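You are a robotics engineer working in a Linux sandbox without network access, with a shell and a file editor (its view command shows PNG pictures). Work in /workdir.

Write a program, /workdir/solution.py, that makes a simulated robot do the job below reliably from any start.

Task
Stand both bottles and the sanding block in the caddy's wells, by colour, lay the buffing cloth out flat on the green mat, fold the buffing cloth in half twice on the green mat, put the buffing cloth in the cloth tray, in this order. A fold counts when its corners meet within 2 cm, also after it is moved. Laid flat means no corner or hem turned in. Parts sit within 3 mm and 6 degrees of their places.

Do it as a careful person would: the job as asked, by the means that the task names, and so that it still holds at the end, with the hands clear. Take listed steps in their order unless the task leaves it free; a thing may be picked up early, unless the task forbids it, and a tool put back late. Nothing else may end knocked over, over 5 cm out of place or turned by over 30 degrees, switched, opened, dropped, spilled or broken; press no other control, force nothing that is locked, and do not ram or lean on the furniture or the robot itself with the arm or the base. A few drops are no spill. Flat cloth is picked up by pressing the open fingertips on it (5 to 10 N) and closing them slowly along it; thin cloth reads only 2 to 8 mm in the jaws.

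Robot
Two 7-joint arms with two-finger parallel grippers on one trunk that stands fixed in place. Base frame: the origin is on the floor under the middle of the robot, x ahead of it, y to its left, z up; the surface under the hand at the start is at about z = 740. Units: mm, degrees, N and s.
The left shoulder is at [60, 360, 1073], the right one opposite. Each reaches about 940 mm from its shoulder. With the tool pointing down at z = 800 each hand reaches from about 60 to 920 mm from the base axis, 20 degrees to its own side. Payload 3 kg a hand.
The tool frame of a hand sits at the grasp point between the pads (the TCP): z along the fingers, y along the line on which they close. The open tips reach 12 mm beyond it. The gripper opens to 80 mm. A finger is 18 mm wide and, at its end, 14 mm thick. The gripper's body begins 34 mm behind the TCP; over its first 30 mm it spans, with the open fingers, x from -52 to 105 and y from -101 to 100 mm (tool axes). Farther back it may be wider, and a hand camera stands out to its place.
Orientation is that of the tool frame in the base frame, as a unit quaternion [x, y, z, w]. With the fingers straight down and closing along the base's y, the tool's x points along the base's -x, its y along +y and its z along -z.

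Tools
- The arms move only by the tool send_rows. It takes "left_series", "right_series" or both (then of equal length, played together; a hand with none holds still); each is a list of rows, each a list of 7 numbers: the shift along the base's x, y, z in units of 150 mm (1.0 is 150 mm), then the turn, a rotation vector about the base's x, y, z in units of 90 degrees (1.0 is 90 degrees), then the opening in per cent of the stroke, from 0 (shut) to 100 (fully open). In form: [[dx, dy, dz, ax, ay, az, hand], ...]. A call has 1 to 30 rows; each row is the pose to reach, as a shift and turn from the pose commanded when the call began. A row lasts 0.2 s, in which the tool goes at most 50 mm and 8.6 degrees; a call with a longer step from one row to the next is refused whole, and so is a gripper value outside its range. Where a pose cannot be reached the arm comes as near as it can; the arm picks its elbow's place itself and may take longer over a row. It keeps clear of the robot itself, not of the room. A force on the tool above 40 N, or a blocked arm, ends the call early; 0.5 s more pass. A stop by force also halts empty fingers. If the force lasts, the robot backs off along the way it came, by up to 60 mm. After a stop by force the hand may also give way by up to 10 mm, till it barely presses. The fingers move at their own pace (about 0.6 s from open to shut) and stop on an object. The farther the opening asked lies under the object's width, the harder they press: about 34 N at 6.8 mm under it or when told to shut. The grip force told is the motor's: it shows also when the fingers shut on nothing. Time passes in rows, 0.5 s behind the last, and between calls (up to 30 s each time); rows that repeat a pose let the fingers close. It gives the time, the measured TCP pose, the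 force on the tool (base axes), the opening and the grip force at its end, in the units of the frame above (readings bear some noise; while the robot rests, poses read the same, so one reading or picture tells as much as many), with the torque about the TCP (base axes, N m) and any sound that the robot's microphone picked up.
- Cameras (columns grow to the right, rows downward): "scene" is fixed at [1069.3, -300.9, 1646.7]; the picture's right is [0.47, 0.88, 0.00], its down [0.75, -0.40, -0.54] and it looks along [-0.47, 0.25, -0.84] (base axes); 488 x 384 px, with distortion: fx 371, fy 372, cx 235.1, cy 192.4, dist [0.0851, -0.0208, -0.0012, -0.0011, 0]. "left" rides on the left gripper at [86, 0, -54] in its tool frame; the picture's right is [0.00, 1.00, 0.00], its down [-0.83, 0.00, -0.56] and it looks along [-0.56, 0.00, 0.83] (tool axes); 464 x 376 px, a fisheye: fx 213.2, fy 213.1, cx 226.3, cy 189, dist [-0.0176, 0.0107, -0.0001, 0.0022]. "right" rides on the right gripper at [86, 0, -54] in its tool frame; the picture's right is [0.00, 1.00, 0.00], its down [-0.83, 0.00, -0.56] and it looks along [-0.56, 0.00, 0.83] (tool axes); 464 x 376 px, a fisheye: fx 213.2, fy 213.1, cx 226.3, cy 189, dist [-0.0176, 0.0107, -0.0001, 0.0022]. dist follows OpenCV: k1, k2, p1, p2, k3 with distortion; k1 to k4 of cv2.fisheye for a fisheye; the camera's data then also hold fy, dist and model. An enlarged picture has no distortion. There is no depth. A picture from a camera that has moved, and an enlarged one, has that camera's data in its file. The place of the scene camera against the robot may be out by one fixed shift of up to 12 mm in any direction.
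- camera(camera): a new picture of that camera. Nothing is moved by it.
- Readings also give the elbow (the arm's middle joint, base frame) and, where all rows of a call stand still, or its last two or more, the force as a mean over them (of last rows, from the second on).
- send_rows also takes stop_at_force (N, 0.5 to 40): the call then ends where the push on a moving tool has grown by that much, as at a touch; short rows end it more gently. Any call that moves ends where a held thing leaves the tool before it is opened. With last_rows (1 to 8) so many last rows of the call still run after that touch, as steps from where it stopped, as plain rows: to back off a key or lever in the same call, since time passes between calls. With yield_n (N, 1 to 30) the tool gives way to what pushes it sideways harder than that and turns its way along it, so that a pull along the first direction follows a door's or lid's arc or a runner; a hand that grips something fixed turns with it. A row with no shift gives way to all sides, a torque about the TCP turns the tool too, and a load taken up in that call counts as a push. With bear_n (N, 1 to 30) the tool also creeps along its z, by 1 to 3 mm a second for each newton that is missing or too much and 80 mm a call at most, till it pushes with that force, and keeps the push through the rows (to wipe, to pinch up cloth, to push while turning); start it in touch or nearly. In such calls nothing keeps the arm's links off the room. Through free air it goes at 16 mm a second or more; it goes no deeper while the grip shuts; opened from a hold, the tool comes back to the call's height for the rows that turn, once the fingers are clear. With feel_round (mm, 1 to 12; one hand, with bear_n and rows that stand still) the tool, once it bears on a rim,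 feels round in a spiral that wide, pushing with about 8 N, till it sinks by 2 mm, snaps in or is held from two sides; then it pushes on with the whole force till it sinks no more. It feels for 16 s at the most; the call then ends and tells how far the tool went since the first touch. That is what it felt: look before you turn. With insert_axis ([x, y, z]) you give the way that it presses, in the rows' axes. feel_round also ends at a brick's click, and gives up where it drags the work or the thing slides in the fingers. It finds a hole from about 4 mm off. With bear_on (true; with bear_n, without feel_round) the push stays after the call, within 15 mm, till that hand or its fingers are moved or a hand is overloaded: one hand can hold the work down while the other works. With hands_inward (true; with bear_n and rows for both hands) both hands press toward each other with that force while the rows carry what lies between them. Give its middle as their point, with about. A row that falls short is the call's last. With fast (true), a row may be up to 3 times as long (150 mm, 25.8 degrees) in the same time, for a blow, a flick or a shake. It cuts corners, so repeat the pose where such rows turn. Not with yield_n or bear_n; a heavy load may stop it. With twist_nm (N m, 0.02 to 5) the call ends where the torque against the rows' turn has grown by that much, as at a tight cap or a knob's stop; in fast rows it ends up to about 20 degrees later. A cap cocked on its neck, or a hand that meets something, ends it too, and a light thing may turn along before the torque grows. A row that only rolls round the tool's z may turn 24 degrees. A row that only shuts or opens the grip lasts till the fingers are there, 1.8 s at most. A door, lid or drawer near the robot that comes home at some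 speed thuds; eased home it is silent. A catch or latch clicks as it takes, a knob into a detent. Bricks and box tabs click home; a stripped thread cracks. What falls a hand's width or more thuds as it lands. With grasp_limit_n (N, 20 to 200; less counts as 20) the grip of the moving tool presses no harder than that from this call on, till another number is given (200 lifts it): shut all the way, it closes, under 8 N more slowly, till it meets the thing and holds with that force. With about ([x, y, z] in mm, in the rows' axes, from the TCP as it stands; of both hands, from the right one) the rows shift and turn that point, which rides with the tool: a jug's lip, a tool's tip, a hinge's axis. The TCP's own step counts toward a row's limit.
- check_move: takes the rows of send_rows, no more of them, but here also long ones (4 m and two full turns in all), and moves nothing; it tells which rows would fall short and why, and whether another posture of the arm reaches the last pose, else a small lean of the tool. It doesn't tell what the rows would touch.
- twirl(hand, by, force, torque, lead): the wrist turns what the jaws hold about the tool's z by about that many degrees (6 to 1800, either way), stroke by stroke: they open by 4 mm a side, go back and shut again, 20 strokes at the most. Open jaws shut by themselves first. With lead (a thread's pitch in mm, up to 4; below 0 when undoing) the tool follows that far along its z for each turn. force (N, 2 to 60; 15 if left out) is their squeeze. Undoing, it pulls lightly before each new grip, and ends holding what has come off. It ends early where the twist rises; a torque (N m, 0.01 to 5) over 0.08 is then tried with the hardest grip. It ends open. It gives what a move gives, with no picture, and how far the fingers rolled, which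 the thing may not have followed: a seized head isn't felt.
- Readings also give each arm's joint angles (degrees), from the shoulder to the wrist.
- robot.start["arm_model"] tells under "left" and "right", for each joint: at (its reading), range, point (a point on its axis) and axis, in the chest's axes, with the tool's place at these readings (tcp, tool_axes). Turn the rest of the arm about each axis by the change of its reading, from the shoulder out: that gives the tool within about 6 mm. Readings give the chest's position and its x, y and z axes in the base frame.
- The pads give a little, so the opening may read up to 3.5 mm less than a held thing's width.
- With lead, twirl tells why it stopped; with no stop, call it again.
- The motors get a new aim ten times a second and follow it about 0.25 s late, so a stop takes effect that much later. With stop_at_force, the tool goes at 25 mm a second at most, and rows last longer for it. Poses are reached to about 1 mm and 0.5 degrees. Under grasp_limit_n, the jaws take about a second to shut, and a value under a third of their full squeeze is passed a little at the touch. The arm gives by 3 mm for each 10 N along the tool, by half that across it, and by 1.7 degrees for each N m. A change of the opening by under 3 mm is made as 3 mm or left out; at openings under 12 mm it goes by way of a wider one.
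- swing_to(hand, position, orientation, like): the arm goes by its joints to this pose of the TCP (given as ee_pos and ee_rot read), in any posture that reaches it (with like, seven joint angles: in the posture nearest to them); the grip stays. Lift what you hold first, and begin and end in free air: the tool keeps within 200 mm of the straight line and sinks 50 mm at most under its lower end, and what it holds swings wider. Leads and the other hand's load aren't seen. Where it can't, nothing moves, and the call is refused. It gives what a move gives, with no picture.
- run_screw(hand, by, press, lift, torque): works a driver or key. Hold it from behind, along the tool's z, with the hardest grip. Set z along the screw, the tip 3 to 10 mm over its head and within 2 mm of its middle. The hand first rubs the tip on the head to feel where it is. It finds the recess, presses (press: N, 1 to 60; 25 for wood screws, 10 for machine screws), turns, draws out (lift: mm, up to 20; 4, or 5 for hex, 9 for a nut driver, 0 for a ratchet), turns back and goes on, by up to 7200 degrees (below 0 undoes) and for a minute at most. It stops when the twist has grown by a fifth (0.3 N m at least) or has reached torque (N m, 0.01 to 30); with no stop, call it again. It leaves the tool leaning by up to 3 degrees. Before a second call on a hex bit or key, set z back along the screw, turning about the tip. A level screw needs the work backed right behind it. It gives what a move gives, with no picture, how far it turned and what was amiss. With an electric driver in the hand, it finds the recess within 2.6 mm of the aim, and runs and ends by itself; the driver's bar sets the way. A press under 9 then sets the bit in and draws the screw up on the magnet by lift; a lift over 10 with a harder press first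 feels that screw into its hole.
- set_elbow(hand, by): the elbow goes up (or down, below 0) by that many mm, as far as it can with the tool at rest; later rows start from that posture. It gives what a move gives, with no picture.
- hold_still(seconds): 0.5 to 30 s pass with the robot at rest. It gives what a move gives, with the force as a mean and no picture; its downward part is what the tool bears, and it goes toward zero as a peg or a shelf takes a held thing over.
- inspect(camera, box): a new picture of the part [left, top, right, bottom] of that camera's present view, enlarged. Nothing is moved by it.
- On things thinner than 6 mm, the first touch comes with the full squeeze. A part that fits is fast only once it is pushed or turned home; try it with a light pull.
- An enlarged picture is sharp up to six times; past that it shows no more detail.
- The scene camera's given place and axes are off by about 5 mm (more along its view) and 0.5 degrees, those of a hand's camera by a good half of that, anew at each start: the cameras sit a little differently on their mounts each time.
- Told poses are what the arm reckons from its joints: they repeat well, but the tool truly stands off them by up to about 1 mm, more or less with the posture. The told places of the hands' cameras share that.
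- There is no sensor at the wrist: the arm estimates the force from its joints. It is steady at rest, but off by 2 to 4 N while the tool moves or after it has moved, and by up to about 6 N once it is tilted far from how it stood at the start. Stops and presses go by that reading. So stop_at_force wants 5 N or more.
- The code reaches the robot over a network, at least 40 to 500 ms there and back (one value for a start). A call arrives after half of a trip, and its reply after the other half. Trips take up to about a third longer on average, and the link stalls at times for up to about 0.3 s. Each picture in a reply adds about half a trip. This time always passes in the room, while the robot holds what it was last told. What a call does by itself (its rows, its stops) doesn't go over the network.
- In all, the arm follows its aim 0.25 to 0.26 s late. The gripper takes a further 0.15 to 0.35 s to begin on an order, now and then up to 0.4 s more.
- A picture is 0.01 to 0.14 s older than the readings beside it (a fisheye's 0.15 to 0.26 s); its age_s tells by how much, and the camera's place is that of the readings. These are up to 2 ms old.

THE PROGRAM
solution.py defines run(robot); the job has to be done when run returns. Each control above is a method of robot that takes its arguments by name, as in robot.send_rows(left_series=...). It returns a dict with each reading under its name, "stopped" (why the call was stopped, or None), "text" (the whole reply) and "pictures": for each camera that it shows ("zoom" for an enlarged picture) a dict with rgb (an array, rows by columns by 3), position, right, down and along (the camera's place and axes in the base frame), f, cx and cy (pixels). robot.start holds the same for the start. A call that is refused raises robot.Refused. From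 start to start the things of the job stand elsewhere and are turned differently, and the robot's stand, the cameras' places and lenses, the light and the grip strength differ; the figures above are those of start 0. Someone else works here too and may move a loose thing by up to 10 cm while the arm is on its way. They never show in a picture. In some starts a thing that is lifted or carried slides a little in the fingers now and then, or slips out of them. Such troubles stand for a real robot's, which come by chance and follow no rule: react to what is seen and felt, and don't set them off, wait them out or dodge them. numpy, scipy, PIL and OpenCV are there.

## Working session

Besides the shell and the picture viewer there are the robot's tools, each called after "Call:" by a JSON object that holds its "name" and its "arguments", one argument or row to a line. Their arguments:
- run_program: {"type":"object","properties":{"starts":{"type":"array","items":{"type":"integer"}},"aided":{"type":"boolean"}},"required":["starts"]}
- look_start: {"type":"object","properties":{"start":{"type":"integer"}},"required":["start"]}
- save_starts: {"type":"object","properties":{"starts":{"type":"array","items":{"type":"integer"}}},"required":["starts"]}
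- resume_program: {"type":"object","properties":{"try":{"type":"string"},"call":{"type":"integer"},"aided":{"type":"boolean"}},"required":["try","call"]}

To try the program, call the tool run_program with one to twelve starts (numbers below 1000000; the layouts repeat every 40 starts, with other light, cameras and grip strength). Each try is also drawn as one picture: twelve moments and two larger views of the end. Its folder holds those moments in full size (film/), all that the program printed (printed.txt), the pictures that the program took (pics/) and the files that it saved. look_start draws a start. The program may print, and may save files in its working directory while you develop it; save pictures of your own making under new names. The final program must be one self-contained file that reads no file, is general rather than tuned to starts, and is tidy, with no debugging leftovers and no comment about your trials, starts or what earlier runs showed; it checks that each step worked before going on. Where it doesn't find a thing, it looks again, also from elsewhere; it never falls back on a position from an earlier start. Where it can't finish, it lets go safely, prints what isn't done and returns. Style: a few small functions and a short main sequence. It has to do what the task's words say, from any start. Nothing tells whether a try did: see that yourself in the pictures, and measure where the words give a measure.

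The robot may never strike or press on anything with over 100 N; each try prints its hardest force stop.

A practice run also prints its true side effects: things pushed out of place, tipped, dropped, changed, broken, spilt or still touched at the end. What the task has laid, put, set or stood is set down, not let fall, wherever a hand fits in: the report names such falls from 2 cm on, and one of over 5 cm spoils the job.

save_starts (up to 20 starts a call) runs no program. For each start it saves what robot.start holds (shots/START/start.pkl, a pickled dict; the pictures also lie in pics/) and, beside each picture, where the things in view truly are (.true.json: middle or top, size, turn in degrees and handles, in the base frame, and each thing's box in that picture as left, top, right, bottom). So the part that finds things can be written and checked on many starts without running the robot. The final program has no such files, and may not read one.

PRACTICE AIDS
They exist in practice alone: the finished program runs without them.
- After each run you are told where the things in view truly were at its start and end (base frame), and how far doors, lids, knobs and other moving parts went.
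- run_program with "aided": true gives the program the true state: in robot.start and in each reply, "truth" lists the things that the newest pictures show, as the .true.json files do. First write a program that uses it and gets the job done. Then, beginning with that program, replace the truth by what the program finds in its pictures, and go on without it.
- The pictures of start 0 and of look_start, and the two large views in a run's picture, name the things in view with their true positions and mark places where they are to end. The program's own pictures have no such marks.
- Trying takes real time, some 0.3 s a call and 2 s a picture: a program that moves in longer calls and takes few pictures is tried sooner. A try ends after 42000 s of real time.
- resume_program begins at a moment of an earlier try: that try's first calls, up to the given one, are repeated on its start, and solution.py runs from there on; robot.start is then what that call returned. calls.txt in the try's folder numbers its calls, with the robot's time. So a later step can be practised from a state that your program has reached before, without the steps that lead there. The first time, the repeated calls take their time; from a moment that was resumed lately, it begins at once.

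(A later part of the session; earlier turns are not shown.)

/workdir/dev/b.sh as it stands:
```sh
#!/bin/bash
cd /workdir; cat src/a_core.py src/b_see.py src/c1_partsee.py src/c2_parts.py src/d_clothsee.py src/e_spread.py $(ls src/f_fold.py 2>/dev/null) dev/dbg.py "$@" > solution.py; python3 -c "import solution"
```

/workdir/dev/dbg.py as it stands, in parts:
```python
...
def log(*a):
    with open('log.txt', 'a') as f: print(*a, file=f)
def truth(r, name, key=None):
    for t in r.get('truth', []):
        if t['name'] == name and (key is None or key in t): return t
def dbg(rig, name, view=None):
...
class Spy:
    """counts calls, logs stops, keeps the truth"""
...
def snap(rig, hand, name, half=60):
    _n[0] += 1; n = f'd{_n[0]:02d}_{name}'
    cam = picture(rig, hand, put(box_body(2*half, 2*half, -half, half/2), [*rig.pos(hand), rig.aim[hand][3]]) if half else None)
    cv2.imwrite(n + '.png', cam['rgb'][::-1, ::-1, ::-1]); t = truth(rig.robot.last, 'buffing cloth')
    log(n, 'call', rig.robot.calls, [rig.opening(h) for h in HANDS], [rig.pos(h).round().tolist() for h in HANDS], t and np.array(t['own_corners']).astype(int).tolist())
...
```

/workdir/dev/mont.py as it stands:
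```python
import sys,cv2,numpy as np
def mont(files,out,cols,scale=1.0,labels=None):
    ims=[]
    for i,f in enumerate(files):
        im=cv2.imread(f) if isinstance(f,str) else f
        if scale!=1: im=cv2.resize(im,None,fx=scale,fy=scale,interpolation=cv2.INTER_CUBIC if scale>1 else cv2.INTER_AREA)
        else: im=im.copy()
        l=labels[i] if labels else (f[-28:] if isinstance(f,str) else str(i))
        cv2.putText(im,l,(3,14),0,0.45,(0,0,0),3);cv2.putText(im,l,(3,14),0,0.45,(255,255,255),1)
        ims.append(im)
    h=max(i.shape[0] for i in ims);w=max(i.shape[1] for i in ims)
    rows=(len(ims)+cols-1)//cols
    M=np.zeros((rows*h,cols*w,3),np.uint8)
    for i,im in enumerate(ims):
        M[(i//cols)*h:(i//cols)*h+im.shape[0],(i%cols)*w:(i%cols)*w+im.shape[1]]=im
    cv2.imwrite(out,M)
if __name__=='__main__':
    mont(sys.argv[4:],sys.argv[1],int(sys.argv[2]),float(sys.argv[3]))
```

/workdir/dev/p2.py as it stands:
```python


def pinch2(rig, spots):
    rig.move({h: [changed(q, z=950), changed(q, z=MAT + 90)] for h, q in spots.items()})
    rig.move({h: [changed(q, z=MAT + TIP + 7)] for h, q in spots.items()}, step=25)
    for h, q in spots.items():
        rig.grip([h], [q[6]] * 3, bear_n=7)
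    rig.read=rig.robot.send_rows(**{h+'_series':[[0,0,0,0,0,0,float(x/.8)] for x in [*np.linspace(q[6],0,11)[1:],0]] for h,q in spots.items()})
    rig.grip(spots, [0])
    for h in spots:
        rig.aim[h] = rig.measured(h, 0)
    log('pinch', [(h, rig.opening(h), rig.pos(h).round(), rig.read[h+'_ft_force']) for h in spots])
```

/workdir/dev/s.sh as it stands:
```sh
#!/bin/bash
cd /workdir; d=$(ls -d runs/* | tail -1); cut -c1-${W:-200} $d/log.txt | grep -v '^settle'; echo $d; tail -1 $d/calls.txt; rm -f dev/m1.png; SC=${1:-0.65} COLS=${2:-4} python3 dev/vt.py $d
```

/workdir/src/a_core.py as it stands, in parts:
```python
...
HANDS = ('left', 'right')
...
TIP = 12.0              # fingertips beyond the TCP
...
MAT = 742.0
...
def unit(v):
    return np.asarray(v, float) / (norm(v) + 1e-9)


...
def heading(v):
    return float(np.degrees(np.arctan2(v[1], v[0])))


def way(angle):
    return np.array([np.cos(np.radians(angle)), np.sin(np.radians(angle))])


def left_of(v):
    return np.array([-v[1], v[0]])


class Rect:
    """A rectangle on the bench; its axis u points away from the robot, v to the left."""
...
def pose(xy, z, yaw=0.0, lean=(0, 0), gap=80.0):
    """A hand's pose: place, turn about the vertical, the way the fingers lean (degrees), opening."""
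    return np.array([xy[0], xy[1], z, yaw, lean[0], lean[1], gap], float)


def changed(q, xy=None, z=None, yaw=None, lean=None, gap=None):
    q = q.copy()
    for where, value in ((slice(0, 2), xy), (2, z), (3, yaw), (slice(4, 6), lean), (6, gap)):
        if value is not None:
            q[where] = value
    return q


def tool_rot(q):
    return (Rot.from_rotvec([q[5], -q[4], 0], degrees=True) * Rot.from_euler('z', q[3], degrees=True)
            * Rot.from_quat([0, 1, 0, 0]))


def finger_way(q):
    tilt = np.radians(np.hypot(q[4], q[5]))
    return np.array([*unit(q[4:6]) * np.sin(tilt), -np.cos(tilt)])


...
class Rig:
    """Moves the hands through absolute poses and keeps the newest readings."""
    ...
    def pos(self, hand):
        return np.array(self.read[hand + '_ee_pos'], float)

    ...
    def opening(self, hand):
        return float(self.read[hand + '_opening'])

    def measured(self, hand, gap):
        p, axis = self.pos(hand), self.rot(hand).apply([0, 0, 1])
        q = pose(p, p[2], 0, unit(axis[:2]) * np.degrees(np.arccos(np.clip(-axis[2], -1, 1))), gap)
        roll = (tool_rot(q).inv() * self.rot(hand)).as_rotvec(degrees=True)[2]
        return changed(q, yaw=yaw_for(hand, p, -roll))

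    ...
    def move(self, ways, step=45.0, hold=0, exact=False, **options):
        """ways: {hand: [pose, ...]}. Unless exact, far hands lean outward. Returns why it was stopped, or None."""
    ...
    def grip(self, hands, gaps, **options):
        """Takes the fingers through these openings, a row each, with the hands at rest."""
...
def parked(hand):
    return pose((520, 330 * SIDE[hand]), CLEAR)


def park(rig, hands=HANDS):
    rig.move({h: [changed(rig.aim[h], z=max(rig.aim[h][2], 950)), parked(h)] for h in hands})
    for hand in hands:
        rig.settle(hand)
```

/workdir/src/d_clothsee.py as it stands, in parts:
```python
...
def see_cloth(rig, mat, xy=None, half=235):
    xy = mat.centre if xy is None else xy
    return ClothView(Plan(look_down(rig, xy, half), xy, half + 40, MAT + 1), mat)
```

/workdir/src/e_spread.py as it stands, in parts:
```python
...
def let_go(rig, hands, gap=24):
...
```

```bash
cd /workdir && dev/s.sh
```

```text
[579.97766532 133.51640023] [727.03917321 126.98856414]
pinch [('right', 3.6, array([593., 127., 757.]), [1.0, -0.9, 5.9])]
d01_pinched call 12 [80.0, 3.6] [[520.0, 331.0, 1190.0], [593.0, 127.0, 757.0]] [[726, 119, 743], [704, -167, 746], [704, -165, 749], [727, 129, 746]]
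d02_half call 14 [80.0, 1.9] [[521.0, 331.0, 1190.0], [461.0, 37.0, 760.0]] [[558, 123, 743], [718, -125, 743], [718, -118, 746], [555, 131, 746]]
d03_end call 16 [80.0, 1.9] [[520.0, 331.0, 1190.0], [435.0, -118.0, 764.0]] [[445, 12, 743], [713, -98, 743], [711, -92, 744], [438, 16, 746]]
d04_top t 284.0 call 21 [80.0, 80.0] [[445, 12, 743], [713, -98, 743], [711, -92, 744], [438, 17, 746]] 0.42
runs/031_start0
115 284.2 s inspect
```

View /workdir/dev/m1.png

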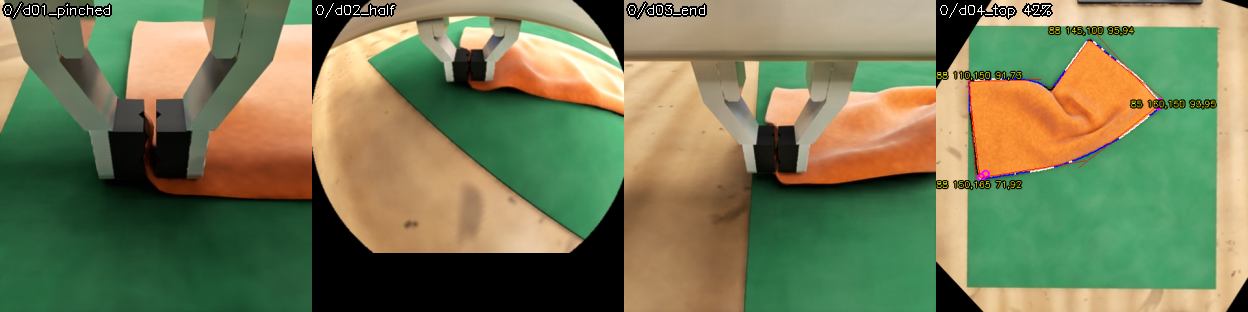

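```bash
cd /workdir && cat >> dev/p2.py <<'E'
def spin(v,a):
    c,s=way(a); return np.asarray(v)@np.array([[c,s],[-s,c]])
def begin(robot):
    robot=Spy(robot); rig=Rig(robot); robot.rig=rig
    m=truth(robot.start,'green mat'); mat=Rect(m['top'],m['yaw'],m['size']); rig.mat_dbg=(mat.centre,mat.angle,mat.size)
    return rig,mat
E
cat > dev/g2.py <<'E'

def run(robot):
    rig,mat=begin(robot)
    v=see_cloth(rig,mat)
    P=np.array([c.tip for c in v.corners if c.angle<115]); P=P[np.argsort(P[:,1])]; K,S=P[:2][np.argsort(P[:2,0])]; K1,S1=P[-2:][np.argsort(P[-2:,0])]; log(K,S,K1,S1)
    park(rig)
    n=unit(S-K); f=left_of(n); d0=unit(n-f)
    pinch2(rig,{'right':pose(S-22*d0,MAT,heading(-d0),gap=74)})
    snap(rig,'right','pinched',30)
    a=S-18*n+14*f; b=K+12*n+6*f
    rig.move({'right':[pose(a,MAT+24,heading(n)+180,-6*n+8*f,0)]})
    pinch2(rig,{'left':pose(b,MAT,heading(n),20*n,gap=32)})
    snap(rig,'left','pinched',40)
    a1=S1-18*n-22*f; b1=K1+12*n-14*f
    def st(s):
        z=MAT+16+10*s+110*(1-abs(2*s-1)**1.4)
        return pose(a+(a1-a)*s,z+4-10*np.sin(np.pi*s),heading(n)+180,-6*n+(8+8*s)*f,0),pose(b+(b1-b)*s,z,heading(n),20*n,0)
    def go(ss): 
        W=[st(s) for s in ss]; return rig.move({'right':[w[0] for w in W],'left':[w[1] for w in W]},step=30)
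    go(np.linspace(0,.5,8)[1:]); snap(rig,'right','top',70)
    go(np.linspace(.5,1,9)[1:]); snap(rig,'right','end',40); snap(rig,'left','end',40)
    rig.grip(HANDS,[15,36]); snap(rig,'right','open',40)
    let_go(rig,HANDS,50)
    v=see_cloth(rig,mat); dbg(rig,'top',v)
    print('real',round(time.time()-_T0))
E
dev/b.sh dev/p2.py dev/g2.py
```

```text
(no output)
```

Call:
{"name": "resume_program", "arguments": {
  "try": "021_start0",
  "call": 94,
  "aided": true
}}

```text
start 0: the program ran to its end; ended at 300 s after 32 calls; force stops 0; side effects: none; picture: runs/032_start0/film.png
truly, at the start (base frame, mm): polish bottle middle [852.0, -316.0, 790.0], turned -155.0 degrees; sealant bottle middle [525.0, -319.0, 786.0], turned 58.0 degrees; sanding block middle [676.0, -437.0, 763.0], turned -91.0 degrees; buffing cloth middle [568.0, 45.0, 763.0], its own corners [[608.0, -19.0, 743.0], [663.0, 52.0, 767.0], [519.0, 28.0, 743.0], [504.0, -41.0, 753.0]], 22% lying open; green mat top [609.0, -15.0, 742.0], turned 90.0 degrees; cloth tray top [691.0, 353.0, 744.0], turned 73.0 degrees; polishing caddy middle [680.0, -285.0, 754.0], turned -180.0 degrees; red plug middle [583.0, -530.0, 746.0], turned 90.0 degrees; right lamp cluster middle [485.0, -601.0, 804.0], turned 90.0 degrees; red plug middle [583.0, -580.0, 746.0], turned 90.0 degrees; red test lead middle [702.0, -555.0, 742.0]; cloth tray middle [691.0, 353.0, 752.0], turned 73.0 degrees; blue plug middle [583.0, -630.0, 746.0], turned 90.0 degrees; blue plug middle [583.0, -680.0, 746.0], turned 90.0 degrees
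truly, at the end (base frame, mm): polish bottle middle [852.0, -316.0, 790.0], turned -155.0 degrees; sealant bottle middle [525.0, -319.0, 786.0], turned 58.0 degrees; sanding block middle [676.0, -437.0, 763.0], turned -91.0 degrees; buffing cloth middle [649.0, -25.0, 748.0], its own corners [[730.0, 106.0, 743.0], [674.0, -165.0, 747.0], [727.0, -101.0, 755.0], [733.0, 99.0, 746.0]], 45% lying open; green mat top [609.0, -15.0, 742.0], turned 90.0 degrees; cloth tray top [691.0, 353.0, 744.0], turned 73.0 degrees
real 125
```

```bash
cd /workdir && dev/s.sh
```

```text
[ 563.96727338 -165.46868959] [ 712.4003557  -169.94015764] [579.97766532 133.51640023] [727.03917321 126.98856414]
pinch [('right', 2.9, array([ 697., -154.,  754.]), [-1.7, -0.5, 6.4])]
d01_pinched call 12 [80.0, 2.9] [[520.0, 331.0, 1190.0], [697.0, -154.0, 754.0]] [[725, 119, 743], [704, -161, 753], [701, -158, 763], [725, 122, 746]]
  call 14 left hand out of reach, approached as far as the arm can: row 10 (row 10: the arm would meet the other arm; short by 30.0 mm and 1.0 degrees)
  call 15 left hand out of reach, approached as far as the arm can: row 1 (row 1: the arm would meet the other arm; short by 25.0 mm and 0.0 degrees)
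  call 16 left hand out of reach, approached as far as the arm can: row 1 (row 1: the arm would meet the robot's body; short by 0.0 mm and 0.0 degrees)
pinch [('left', 0.0, array([ 560.,  -20., 1018.]), [0.4, 1.2, -0.6])]
d02_pinched call 19 [0.0, 2.9] [[560.0, -20.0, 1018.0], [695.0, -155.0, 763.0]] [[730, 106, 743], [704, -155, 761], [701, -157, 771], [733, 99, 746]]
  call 20 left hand out of reach, approached as far as the arm can: row 1 (row 1: the arm would meet the other arm; short by 30.0 mm and 1.0 degrees)
d03_top call 21 [0.0, 2.9] [[560.0, -20.0, 1018.0], [695.0, -153.0, 765.0]] [[730, 106, 743], [704, -153, 763], [701, -154, 774], [733, 99, 746]]
  STOP call 22 stopped in row 4 (right hand): the arm was blocked; the commanded pose is now the measured one
  call 22 left hand out of reach, approached as far as the arm can: row 3 (row 3: the arm would meet the other arm; short by 18.0 mm and 1.0 degrees) | right hand out of reach, approached as far as th
d04_end call 23 [0.0, 2.9] [[570.0, -13.0, 962.0], [698.0, -100.0, 801.0]] [[730, 106, 743], [707, -100, 799], [704, -102, 809], [733, 99, 746]]
d05_end call 24 [0.0, 2.9] [[570.0, -13.0, 962.0], [698.0, -100.0, 801.0]] [[730, 106, 743], [707, -100, 799], [704, -102, 809], [733, 99, 746]]
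d06_open call 26 [35.9, 35.7] [[570.0, -12.0, 962.0], [698.0, -100.0, 801.0]] [[730, 106, 743], [707, -132, 759], [706, -104, 793], [733, 99, 746]]
  STOP call 28 stopped in row 1 (left hand): the arm was blocked (arm near the other arm); the commanded pose is now the measured one
d07_top t 299.6 call 32 [80.0, 78.8] [[730, 106, 743], [674, -165, 747], [727, -101, 755], [733, 99, 746]] 0.45
runs/032_start0
126 299.8 s inspect
```

View /workdir/dev/m1.png

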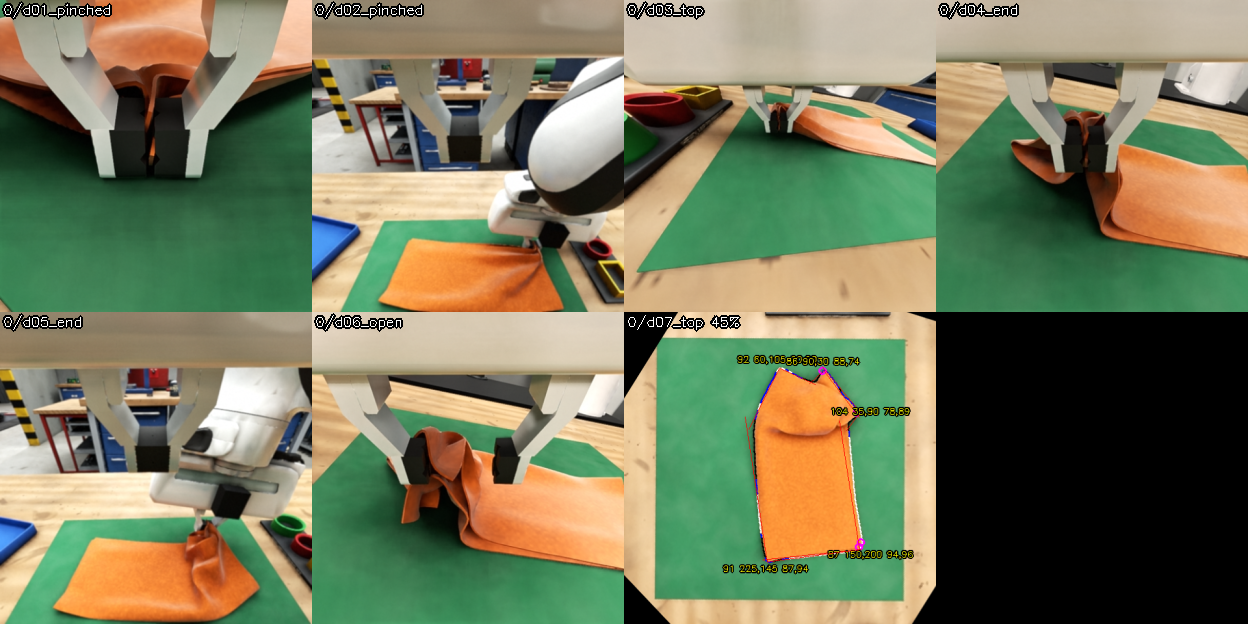

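```bash
cd /workdir && for r in 022 023 024 025 027 028; do echo $r $(ls runs/${r}_start0 | grep '^d' | tr '\n' ' '); tail -1 runs/${r}_start0/solution.py | cut -c1-100; grep '^pinch' runs/${r}_start0/log.txt | cut -c1-100; done; rm -f dev/m1.png; SC=0.55 COLS=6 python3 dev/vt.py runs/025_start0 runs/027_start0 runs/028_start0
```

```text
022 d01_pinched.png d02_top.png d03_end.png d04_top.pkl d05_pinched.png d06_hang.png d07_hang.png d08_end.png d09_top.pkl
    print('real',round(time.time()-_T0))
pinch [('left', 6.8, array([655., 126., 758.]), [-0.4, 1.8, 8.7])]
pinch [('left', 1.7, array([653., 127., 756.]), [-1.1, -1.4, 6.7])]
023 d01_lifted.png d02_lifted.png d03_lifted.png d04_lifted.png d05_lifted.png d06_lifted.png d07_lifted.png d08_lifted.png
TESTS=[((12,4,30,7),(12,8,40,10)),((75,8,40,10),(65,8,40,14)),((45,14,40,8),(55,14,50,8)),((85,20,50
024 d01_lifted.png d02_lifted.png d03_lifted.png d04_lifted.png d05_lifted.png d06_lifted.png
TESTS=[((14,14,56,8,45,0,0),(19,19,70,8,45,0,0)),((60,16,60,8,0,3,0),(60,22,70,10,0,2.5,0)),((10,10,
025 d01_lifted.png d02_lifted.png d03_lifted.png d04_lifted.png d05_lifted.png d06_lifted.png
TESTS=[(('short',40,18,34,3,1),('short',40,18,34,0,1)),(('long',30,16,58,3,0),('long',30,16,58,0,0))
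027 d01_pinched.png d02_top.png d03_end.png d04_top.pkl
ALONG,CC,G,ROLL,HOLD=62,17,56,3,1
pinch [('left', 2.5, array([663., 105., 757.]), [0.2, -0.2, 1.9])]
028 d01_pinched.png d02_top.png d03_end.png d04_top.pkl
ALONG,CC,G,ROLL,HOLD=62,17,56,3,0
pinch [('left', 2.5, array([664., 107., 756.]), [-0.4, 2.5, 8.6])]
```

View /workdir/dev/m1.png

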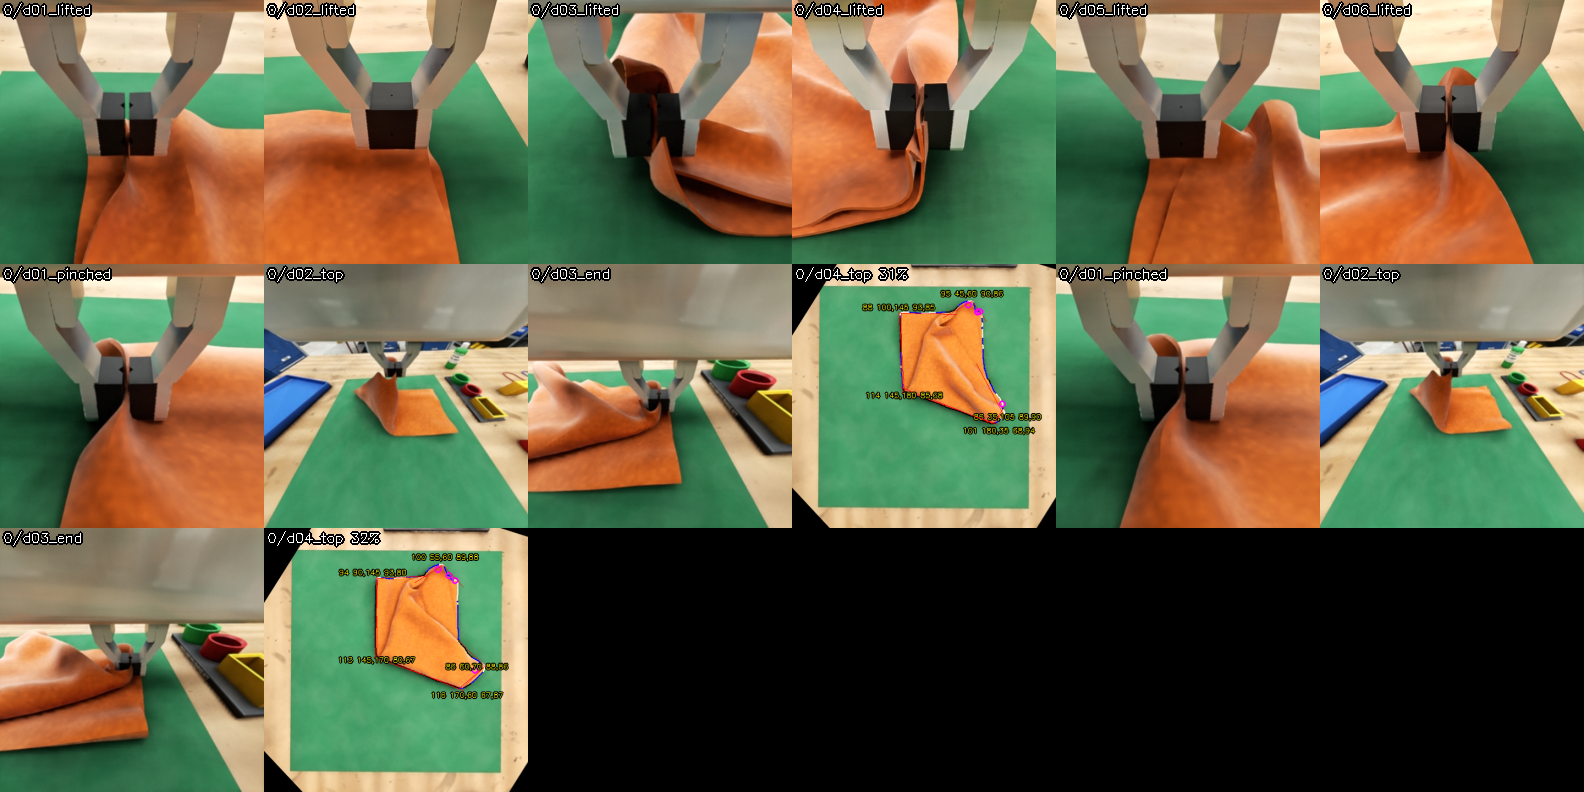

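```bash
cd /workdir && cat > dev/g2.py <<'E'

def run(robot):
    rig,mat=begin(robot)
    v=see_cloth(rig,mat)
    P=np.array([c.tip for c in v.corners if c.angle<115]); P=P[np.argsort(P[:,1])]; K,S=P[:2][np.argsort(P[:2,0])]; K1,S1=P[-2:][np.argsort(P[-2:,0])]
    park(rig)
    n=unit(S-K); f=left_of(n); d0=unit(n-f); c0=unit(n+f)
    a=S-20*d0; b=K+12*c0
    pinch2(rig,{'right':pose(a,MAT,heading(-d0),-18*d0,gap=72),'left':pose(b,MAT,heading(d0),18*d0,gap=36)})
    for h in HANDS: snap(rig,h,'pinched',30)
    a1=S1-14*n-26*f; b1=K1+9*n-14*f
    def st(s):
        z=MAT+16+12*s+108*(1-abs(2*s-1)**1.4)
        return pose(a+(a1-a)*s,z+4-10*np.sin(np.pi*s),heading(-d0),-18*d0,0),pose(b+(b1-b)*s,z,heading(d0),18*d0,0)
    def go(ss): 
        W=[st(s) for s in ss]; return rig.move({'right':[w[0] for w in W],'left':[w[1] for w in W]},step=30)
    go(np.linspace(0,.5,8)[1:]); snap(rig,'right','top',90)
    go(np.linspace(.5,1,9)[1:]); snap(rig,'right','end',40); snap(rig,'left','end',40)
    rig.grip(HANDS,[15,40]); snap(rig,'right','open',40)
    let_go(rig,HANDS,56)
    v=see_cloth(rig,mat); dbg(rig,'top',v)
    print('real',round(time.time()-_T0))
E
dev/b.sh dev/p2.py dev/g2.py
```

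```text
(no output)
```

Call:
{"name": "resume_program", "arguments": {
  "try": "021_start0",
  "call": 94,
  "aided": true
}}

```text
start 0: the program ran to its end; ended at 294 s after 28 calls; force stops 0; side effects: none; picture: runs/033_start0/film.png
truly, at the start (base frame, mm): polish bottle middle [852.0, -316.0, 790.0], turned -155.0 degrees; sealant bottle middle [525.0, -319.0, 786.0], turned 58.0 degrees; sanding block middle [676.0, -437.0, 763.0], turned -91.0 degrees; buffing cloth middle [568.0, 45.0, 763.0], its own corners [[608.0, -19.0, 743.0], [663.0, 52.0, 767.0], [519.0, 28.0, 743.0], [504.0, -41.0, 753.0]], 22% lying open; green mat top [609.0, -15.0, 742.0], turned 90.0 degrees; cloth tray top [691.0, 353.0, 744.0], turned 73.0 degrees; polishing caddy middle [680.0, -285.0, 754.0], turned -180.0 degrees; red plug middle [583.0, -530.0, 746.0], turned 90.0 degrees; right lamp cluster middle [485.0, -601.0, 804.0], turned 90.0 degrees; red plug middle [583.0, -580.0, 746.0], turned 90.0 degrees; red test lead middle [702.0, -555.0, 742.0]; cloth tray middle [691.0, 353.0, 752.0], turned 73.0 degrees; blue plug middle [583.0, -630.0, 746.0], turned 90.0 degrees; blue plug middle [583.0, -680.0, 746.0], turned 90.0 degrees
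truly, at the end (base frame, mm): polish bottle middle [852.0, -316.0, 790.0], turned -155.0 degrees; sealant bottle middle [525.0, -319.0, 786.0], turned 58.0 degrees; sanding block middle [676.0, -437.0, 763.0], turned -91.0 degrees; buffing cloth middle [648.0, 89.0, 752.0], its own corners [[724.0, 117.0, 743.0], [720.0, 120.0, 764.0], [717.0, 106.0, 767.0], [723.0, 110.0, 746.0]], 23% lying open; green mat top [609.0, -15.0, 742.0], turned 90.0 degrees; cloth tray top [691.0, 353.0, 744.0], turned 73.0 degrees
real 95
```

```bash
cd /workdir && dev/s.sh
```

```text
pinch [('right', 2.3, array([ 697., -154.,  756.]), [-0.6, -1.4, 8.8]), ('left', 2.1, array([ 576., -158.,  759.]), [1.4, 2.8, 5.4])]
d01_pinched call 13 [2.1, 2.3] [[576.0, -158.0, 759.0], [697.0, -154.0, 756.0]] [[724, 117, 743], [708, -166, 743], [698, -155, 773], [722, 109, 748]]
d02_pinched call 14 [2.1, 2.3] [[576.0, -158.0, 759.0], [697.0, -154.0, 756.0]] [[724, 117, 743], [708, -166, 743], [698, -155, 773], [722, 109, 748]]
d03_top call 16 [2.1, 2.3] [[578.0, -19.0, 868.0], [702.0, -26.0, 860.0]] [[724, 117, 743], [713, -37, 846], [704, -27, 876], [722, 109, 748]]
d04_end call 18 [2.1, 1.9] [[590.0, 119.0, 772.0], [712.0, 101.0, 774.0]] [[724, 117, 743], [724, 92, 764], [711, 99, 790], [723, 110, 745]]
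d05_end call 19 [2.1, 1.9] [[590.0, 119.0, 772.0], [712.0, 101.0, 774.0]] [[724, 117, 743], [724, 93, 764], [711, 100, 790], [723, 110, 745]]
d06_open call 21 [40.1, 39.9] [[590.0, 119.0, 772.0], [711.0, 102.0, 773.0]] [[724, 117, 743], [720, 119, 764], [716, 104, 767], [723, 110, 746]]
d07_top t 293.4 call 28 [80.0, 80.0] [[724, 117, 743], [720, 120, 764], [717, 106, 767], [723, 110, 746]] 0.23
runs/033_start0
122 293.6 s inspect
```

View /workdir/dev/m1.png

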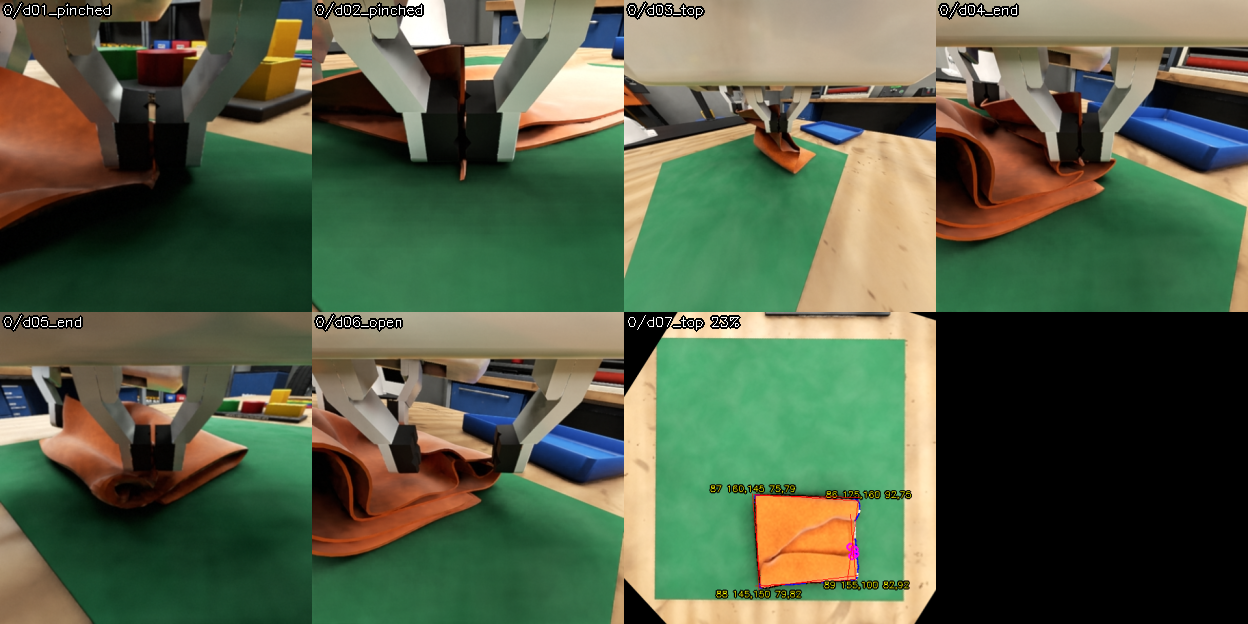

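```bash
cd /workdir && rm -f dev/m1.png; d=runs/033_start0; SC=1.0 COLS=3 python3 dev/vt.py $d/d02* $d/d03* $d/d04* $d/d05* $d/d06* $d/d07*
```

```text
(no output)
```

View /workdir/dev/m1.png

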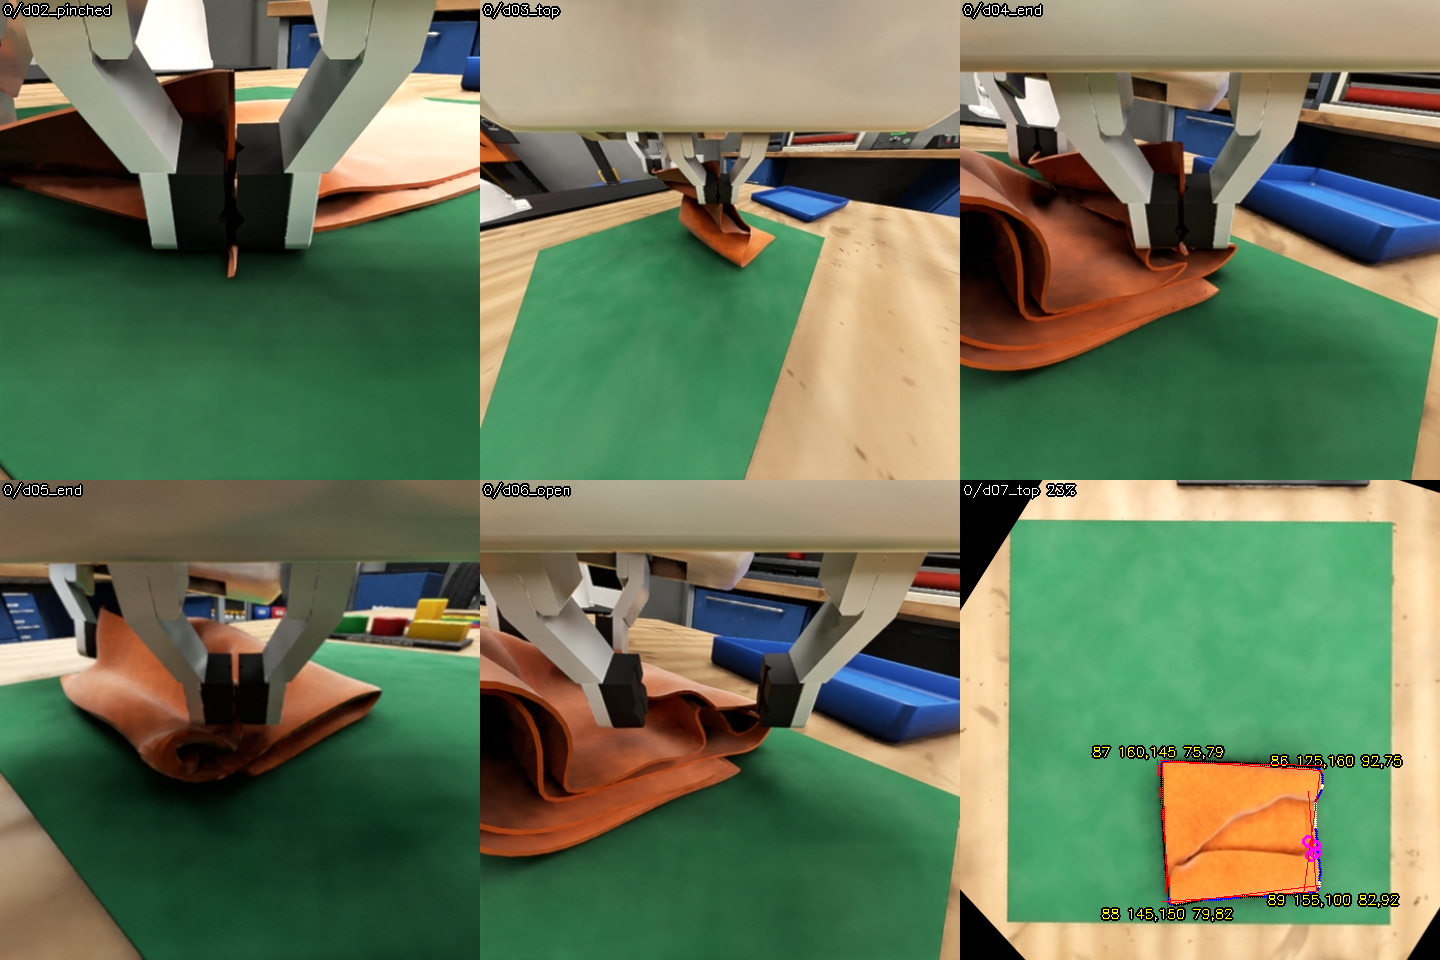

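```bash
cd /workdir && cat > dev/p2.py <<'E'


def pinch2(rig, spots, order=None, press=7):
    rig.move({h: [changed(q, z=950), changed(q, z=MAT + 90)] for h, q in spots.items()})
    rig.move({h: [changed(q, z=MAT + TIP + 7)] for h, q in spots.items()}, step=25)
    for grp in ([[h] for h in order] if order else [list(spots)]):
        for h in grp: rig.grip([h], [spots[h][6]] * 3, bear_n=press)
        rig.read=rig.robot.send_rows(**{h+'_series':[[0,0,0,0,0,0,float(x/.8)] for x in [*np.linspace(spots[h][6],0,9)[1:],0]] for h in grp})
        rig.grip(grp, [0])
    for h in spots:
        rig.aim[h] = rig.measured(h, 0)
    log('pinch', [(h, rig.opening(h), rig.pos(h).round()) for h in spots])
def spin(v,a):
    c,s=way(a); return np.asarray(v)@np.array([[c,s],[-s,c]])
def begin(robot):
    robot=Spy(robot); rig=Rig(robot); robot.rig=rig
    m=truth(robot.start,'green mat'); mat=Rect(m['top'],m['yaw'],m['size']); rig.mat_dbg=(mat.centre,mat.angle,mat.size)
    return rig,mat
def tipped(q, lean):
    r=Rot.from_rotvec([lean[1],-lean[0],0],degrees=True)*tool_rot(q); axis=r.apply([0,0,1])
    q=changed(q,lean=unit(axis[:2])*np.degrees(np.arccos(np.clip(-axis[2],-1,1))))
    return changed(q,yaw=q[3]-(tool_rot(q).inv()*r).as_rotvec(degrees=True)[2])
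E
cat > dev/g2.py <<'E'

def run(robot):
    rig,mat=begin(robot)
    K,S,K1,S1=np.array([[564,-165.5],[712.4,-170],[580,133.5],[727,127]])
    park(rig)
    n=unit(S-K); f=left_of(n); d0=unit(n-f); c0=unit(n+f)
    a=S-13*d0; b=K+8*c0
    qa,qb=pose(a,MAT,heading(-d0),-18*d0,gap=56),pose(b,MAT,heading(d0),18*d0,gap=30)
    pinch2(rig,{'right':qa,'left':qb},['right','left'])
    for h in HANDS: snap(rig,h,'pinched',30)
    a1=S1-9*n-36*f; b1=K1+6*n-30*f
    def st(s):
        z=MAT+16+26*s+108*(1-abs(2*s-1)**1.6); t=np.interp(s,[0,.35,.85,1],[0,40,40,28])
        return tipped(changed(qa,xy=a+(a1-a)*s,z=z,gap=0),-t*f),tipped(changed(qb,xy=b+(b1-b)*s,z=z,gap=0),-t*f)
    def go(ss): 
        W=[st(s) for s in ss]; return rig.move({'right':[w[0] for w in W],'left':[w[1] for w in W]},step=30)
    go(np.linspace(0,.5,8)[1:]); snap(rig,'right','top',70)
    go(np.linspace(.5,1,9)[1:]); snap(rig,'right','end',50); snap(rig,'left','end',50)
    rig.grip(HANDS,[15,30]); snap(rig,'right','open',50); snap(rig,'left','open',50)
    let_go(rig,HANDS,40)
    v=see_cloth(rig,mat); dbg(rig,'top',v)
    print('real',round(time.time()-_T0))
E
dev/b.sh dev/p2.py dev/g2.py
```

```text
(no output)
```

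Call:
{"name": "resume_program", "arguments": {
  "try": "021_start0",
  "call": 94,
  "aided": true
}}

```text
start 0: the program ran to its end; ended at 301 s after 29 calls; force stops 0; side effects: none; picture: runs/034_start0/film.png
truly, at the start (base frame, mm): polish bottle middle [852.0, -316.0, 790.0], turned -155.0 degrees; sealant bottle middle [525.0, -319.0, 786.0], turned 58.0 degrees; sanding block middle [676.0, -437.0, 763.0], turned -91.0 degrees; buffing cloth middle [568.0, 45.0, 763.0], its own corners [[608.0, -19.0, 743.0], [663.0, 52.0, 767.0], [519.0, 28.0, 743.0], [504.0, -41.0, 753.0]], 22% lying open; green mat top [609.0, -15.0, 742.0], turned 90.0 degrees; cloth tray top [691.0, 353.0, 744.0], turned 73.0 degrees; polishing caddy middle [680.0, -285.0, 754.0], turned -180.0 degrees; red plug middle [583.0, -530.0, 746.0], turned 90.0 degrees; right lamp cluster middle [485.0, -601.0, 804.0], turned 90.0 degrees; red plug middle [583.0, -580.0, 746.0], turned 90.0 degrees; red test lead middle [702.0, -555.0, 742.0]; cloth tray middle [691.0, 353.0, 752.0], turned 73.0 degrees; blue plug middle [583.0, -630.0, 746.0], turned 90.0 degrees; blue plug middle [583.0, -680.0, 746.0], turned 90.0 degrees
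truly, at the end (base frame, mm): polish bottle middle [852.0, -316.0, 790.0], turned -155.0 degrees; sealant bottle middle [525.0, -319.0, 786.0], turned 58.0 degrees; sanding block middle [676.0, -437.0, 763.0], turned -91.0 degrees; buffing cloth middle [662.0, 28.0, 751.0], its own corners [[723.0, 119.0, 743.0], [724.0, -108.0, 746.0], [742.0, 110.0, 772.0], [723.0, 115.0, 746.0]], 32% lying open; green mat top [609.0, -15.0, 742.0], turned 90.0 degrees; cloth tray top [691.0, 353.0, 744.0], turned 73.0 degrees
real 116
```

```bash
cd /workdir && dev/s.sh 0.75
```

```text
  STOP call 8 stopped in row 4 (right hand): the held thing left the tool; the commanded pose is now the measured one
pinch [('right', 2.7, array([ 702., -158.,  757.])), ('left', 0.0, array([ 573., -160.,  758.]))]
d01_pinched call 13 [0.0, 2.7] [[573.0, -160.0, 758.0], [702.0, -158.0, 757.0]] [[723, 118, 743], [709, -165, 743], [707, -163, 758], [722, 114, 747]]
d02_pinched call 14 [0.0, 2.7] [[573.0, -160.0, 758.0], [702.0, -158.0, 757.0]] [[723, 118, 743], [709, -165, 743], [707, -163, 758], [722, 114, 747]]
d03_top call 16 [0.0, 2.7] [[574.0, -29.0, 876.0], [711.0, -35.0, 878.0]] [[723, 119, 743], [724, -121, 743], [715, -38, 883], [722, 114, 747]]
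d04_end call 18 [0.0, 2.7] [[586.0, 103.0, 784.0], [717.0, 91.0, 784.0]] [[723, 119, 743], [724, -108, 747], [720, 86, 789], [723, 115, 747]]
d05_end call 19 [0.0, 2.7] [[586.0, 103.0, 784.0], [717.0, 91.0, 784.0]] [[723, 119, 743], [724, -108, 747], [720, 86, 789], [723, 115, 747]]
d06_open call 21 [30.0, 29.6] [[586.0, 103.0, 784.0], [717.0, 91.0, 784.0]] [[723, 119, 743], [724, -108, 746], [716, 88, 794], [723, 115, 746]]
d07_open call 22 [30.0, 29.6] [[586.0, 103.0, 784.0], [717.0, 91.0, 784.0]] [[723, 119, 743], [724, -108, 746], [716, 88, 794], [723, 115, 746]]
  call 25 left hand out of reach, approached as far as the arm can: row 2 (row 2: the arm would meet the other arm; short by 24.0 mm and 0.0 degrees)
d08_top t 300.7 call 29 [40.1, 79.6] [[723, 119, 743], [724, -108, 746], [742, 110, 772], [723, 115, 746]] 0.32
runs/034_start0
123 300.9 s inspect
```

View /workdir/dev/m1.png

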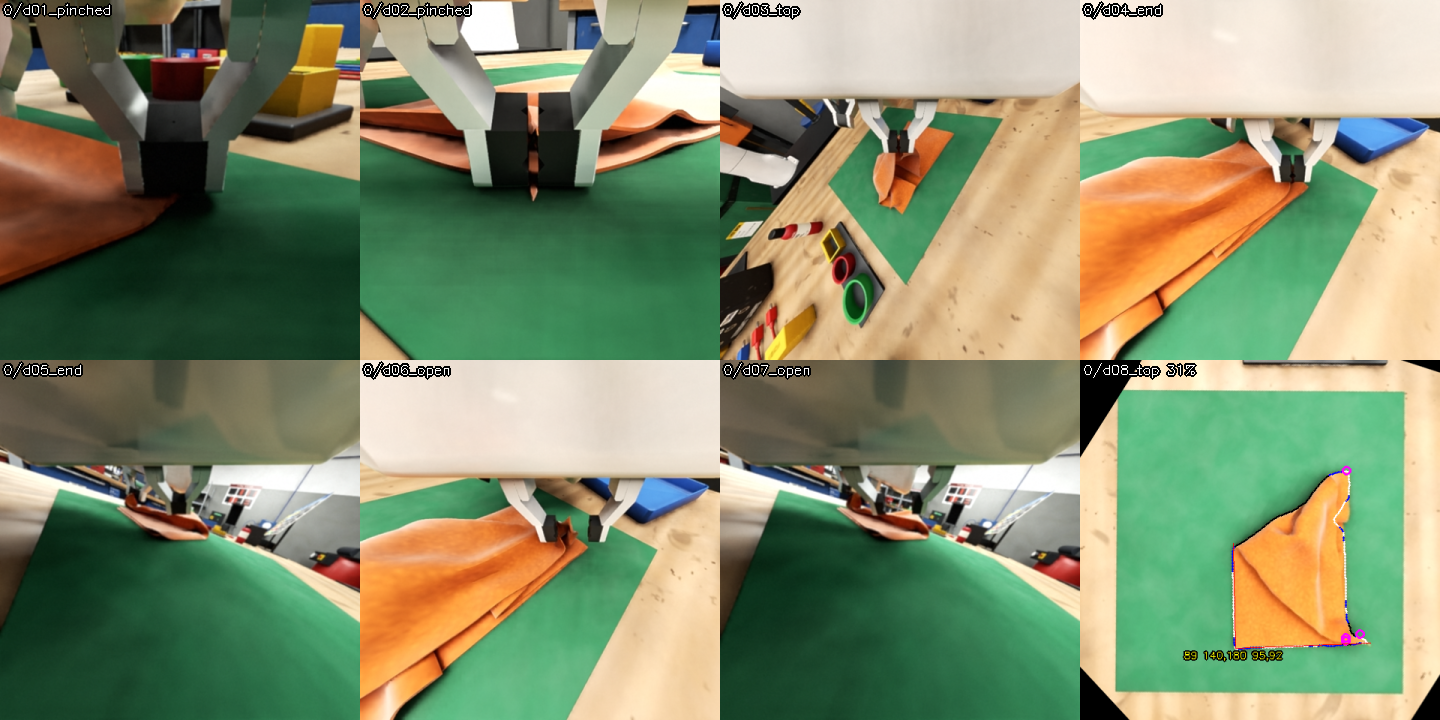

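```bash
cd /workdir && rm -f dev/m1.png; d=runs/029_start0; cut -c1-200 $d/log.txt | grep '^d'; SC=0.75 COLS=4 python3 dev/vt.py $d
```

```text
d01_pinched call 13 [2.3, 2.7] [[576.0, -159.0, 759.0], [693.0, -150.0, 757.0]] [[725, 114, 743], [700, -168, 746], [695, -153, 752], [728, 103, 746]]
d02_pinched call 14 [2.3, 2.7] [[576.0, -159.0, 759.0], [693.0, -150.0, 757.0]] [[725, 114, 743], [700, -168, 746], [695, -153, 752], [728, 103, 746]]
d03_hang t 279.6 call 18 [2.1, 2.7] [[461, -19, 790], [418, -81, 1051], [434, -75, 1058], [474, -49, 803]] 0.13
d04_hang call 19 [2.1, 2.7] [[423.0, 42.0, 1061.0], [436.0, -74.0, 1063.0]] [[462, -19, 790], [418, -81, 1051], [434, -75, 1058], [474, -49, 803]]
d05_half call 21 [2.1, 2.7] [[602.0, 44.0, 898.0], [615.0, -73.0, 898.0]] [[517, -21, 743], [598, -81, 885], [614, -75, 892], [537, -42, 745]]
d06_half call 22 [2.1, 2.7] [[602.0, 44.0, 898.0], [615.0, -73.0, 898.0]] [[517, -21, 743], [598, -81, 885], [613, -75, 892], [537, -42, 745]]
d07_end call 24 [2.1, 2.7] [[524.0, 90.0, 764.0], [538.0, -27.0, 767.0]] [[507, -14, 743], [520, -34, 755], [536, -29, 762], [544, -42, 743]]
d08_top t 300.3 call 30 [79.0, 79.6] [[507, -14, 743], [503, -17, 744], [509, -21, 758], [544, -43, 743]] 0.23
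```

View /workdir/dev/m1.png

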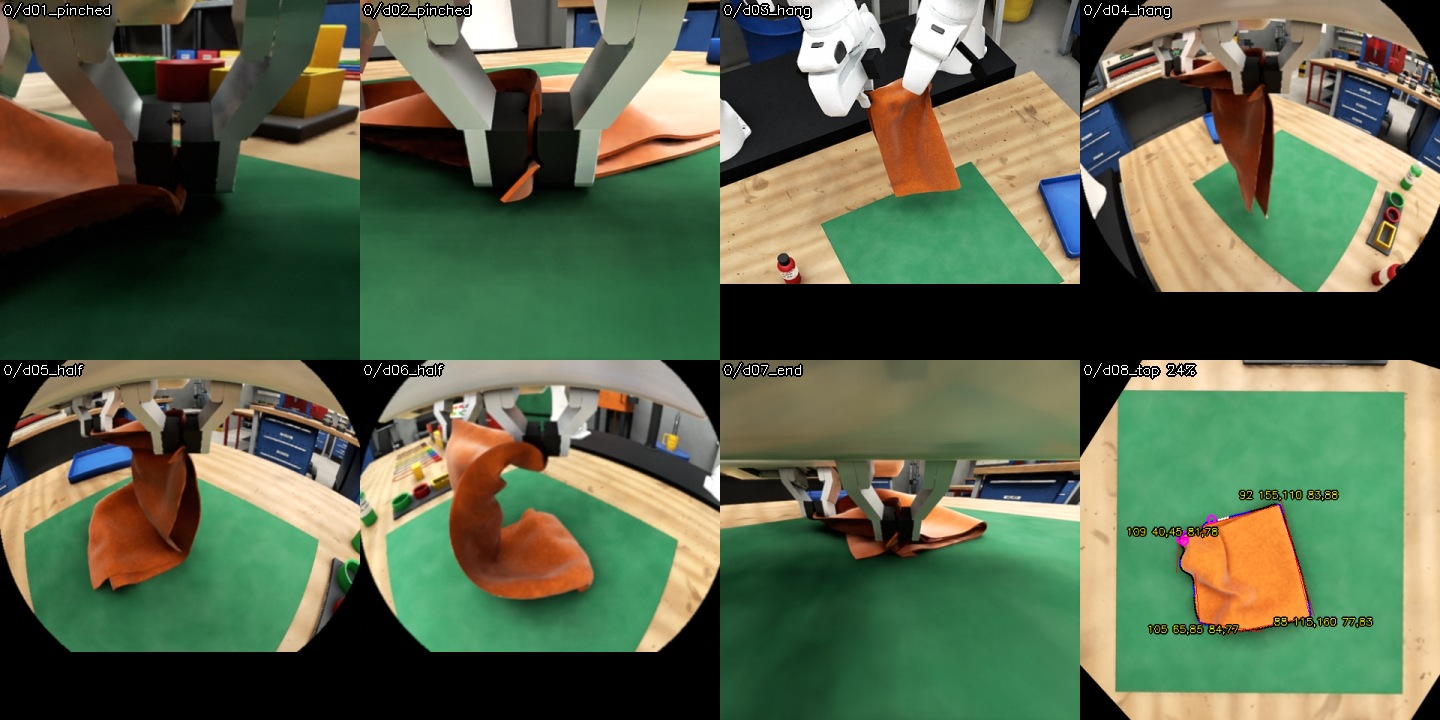

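```bash
cd /workdir && cat > dev/g3.py <<'E'

def run(robot):
    rig,mat=begin(robot)
    K,S,K1,S1=np.array([[564,-165.5],[712.4,-170],[580,133.5],[727,127]])
    park(rig)
    n=unit(S-K); f=left_of(n); m=K+85*n
    qs=pose(m-60*f,MAT+60,heading(n)+180,38*f,gap=80)
    rig.move({'right':[changed(qs,z=950),qs]})
    qb=pose(K+12*n+9*f,MAT,heading(n),20*n,gap=36)
    pinch2(rig,{'left':qb})
    rig.move({'left':[changed(qb,xy=qb[:2]+18*f+5*n,z=MAT+85,lean=35*n,gap=0)]},step=20)
    snap(rig,'right','raised',90)
    rig.move({'right':[changed(qs,xy=m-20*f,z=MAT+44.5),changed(qs,xy=m+40*f,z=MAT+44.5)]},step=15)
    snap(rig,'right','under',70)
    rig.grip(['right'],[60,40,20,0,0]); snap(rig,'right','shut',60)
    rig.grip(['left'],[15,24]); q=rig.aim['left'].copy(); q[:3]-=40*finger_way(q)
    rig.move({'left':[q,changed(q,xy=q[:2]+150*f-50*n,z=950),parked('left')]})
    snap(rig,'right','alone',70)
    a=m+40*f; a1=K1+85*n-35*f
    def st(s): return changed(qs,xy=a+(a1-a)*s,z=MAT+44-10*s+85*(1-abs(2*s-1)**1.6),lean=np.interp(s,[0,.6],[38,-28])*f,gap=0)
    rig.move({'right':[st(s) for s in np.linspace(0,.5,8)[1:]]},step=30); snap(rig,'right','top',80)
    rig.move({'right':[st(s) for s in np.linspace(.5,1,8)[1:]]},step=30); snap(rig,'right','end',70)
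    rig.grip(['right'],[15,24]); q=rig.aim['right']
    rig.move({'right':[changed(q,xy=q[:2]+50*f,z=q[2]+10),changed(q,xy=q[:2]+60*f,z=900)]},step=20)
    v=see_cloth(rig,mat); dbg(rig,'top',v)
    print('real',round(time.time()-_T0))
E
dev/b.sh dev/p2.py dev/g3.py
```

```text
(no output)
```

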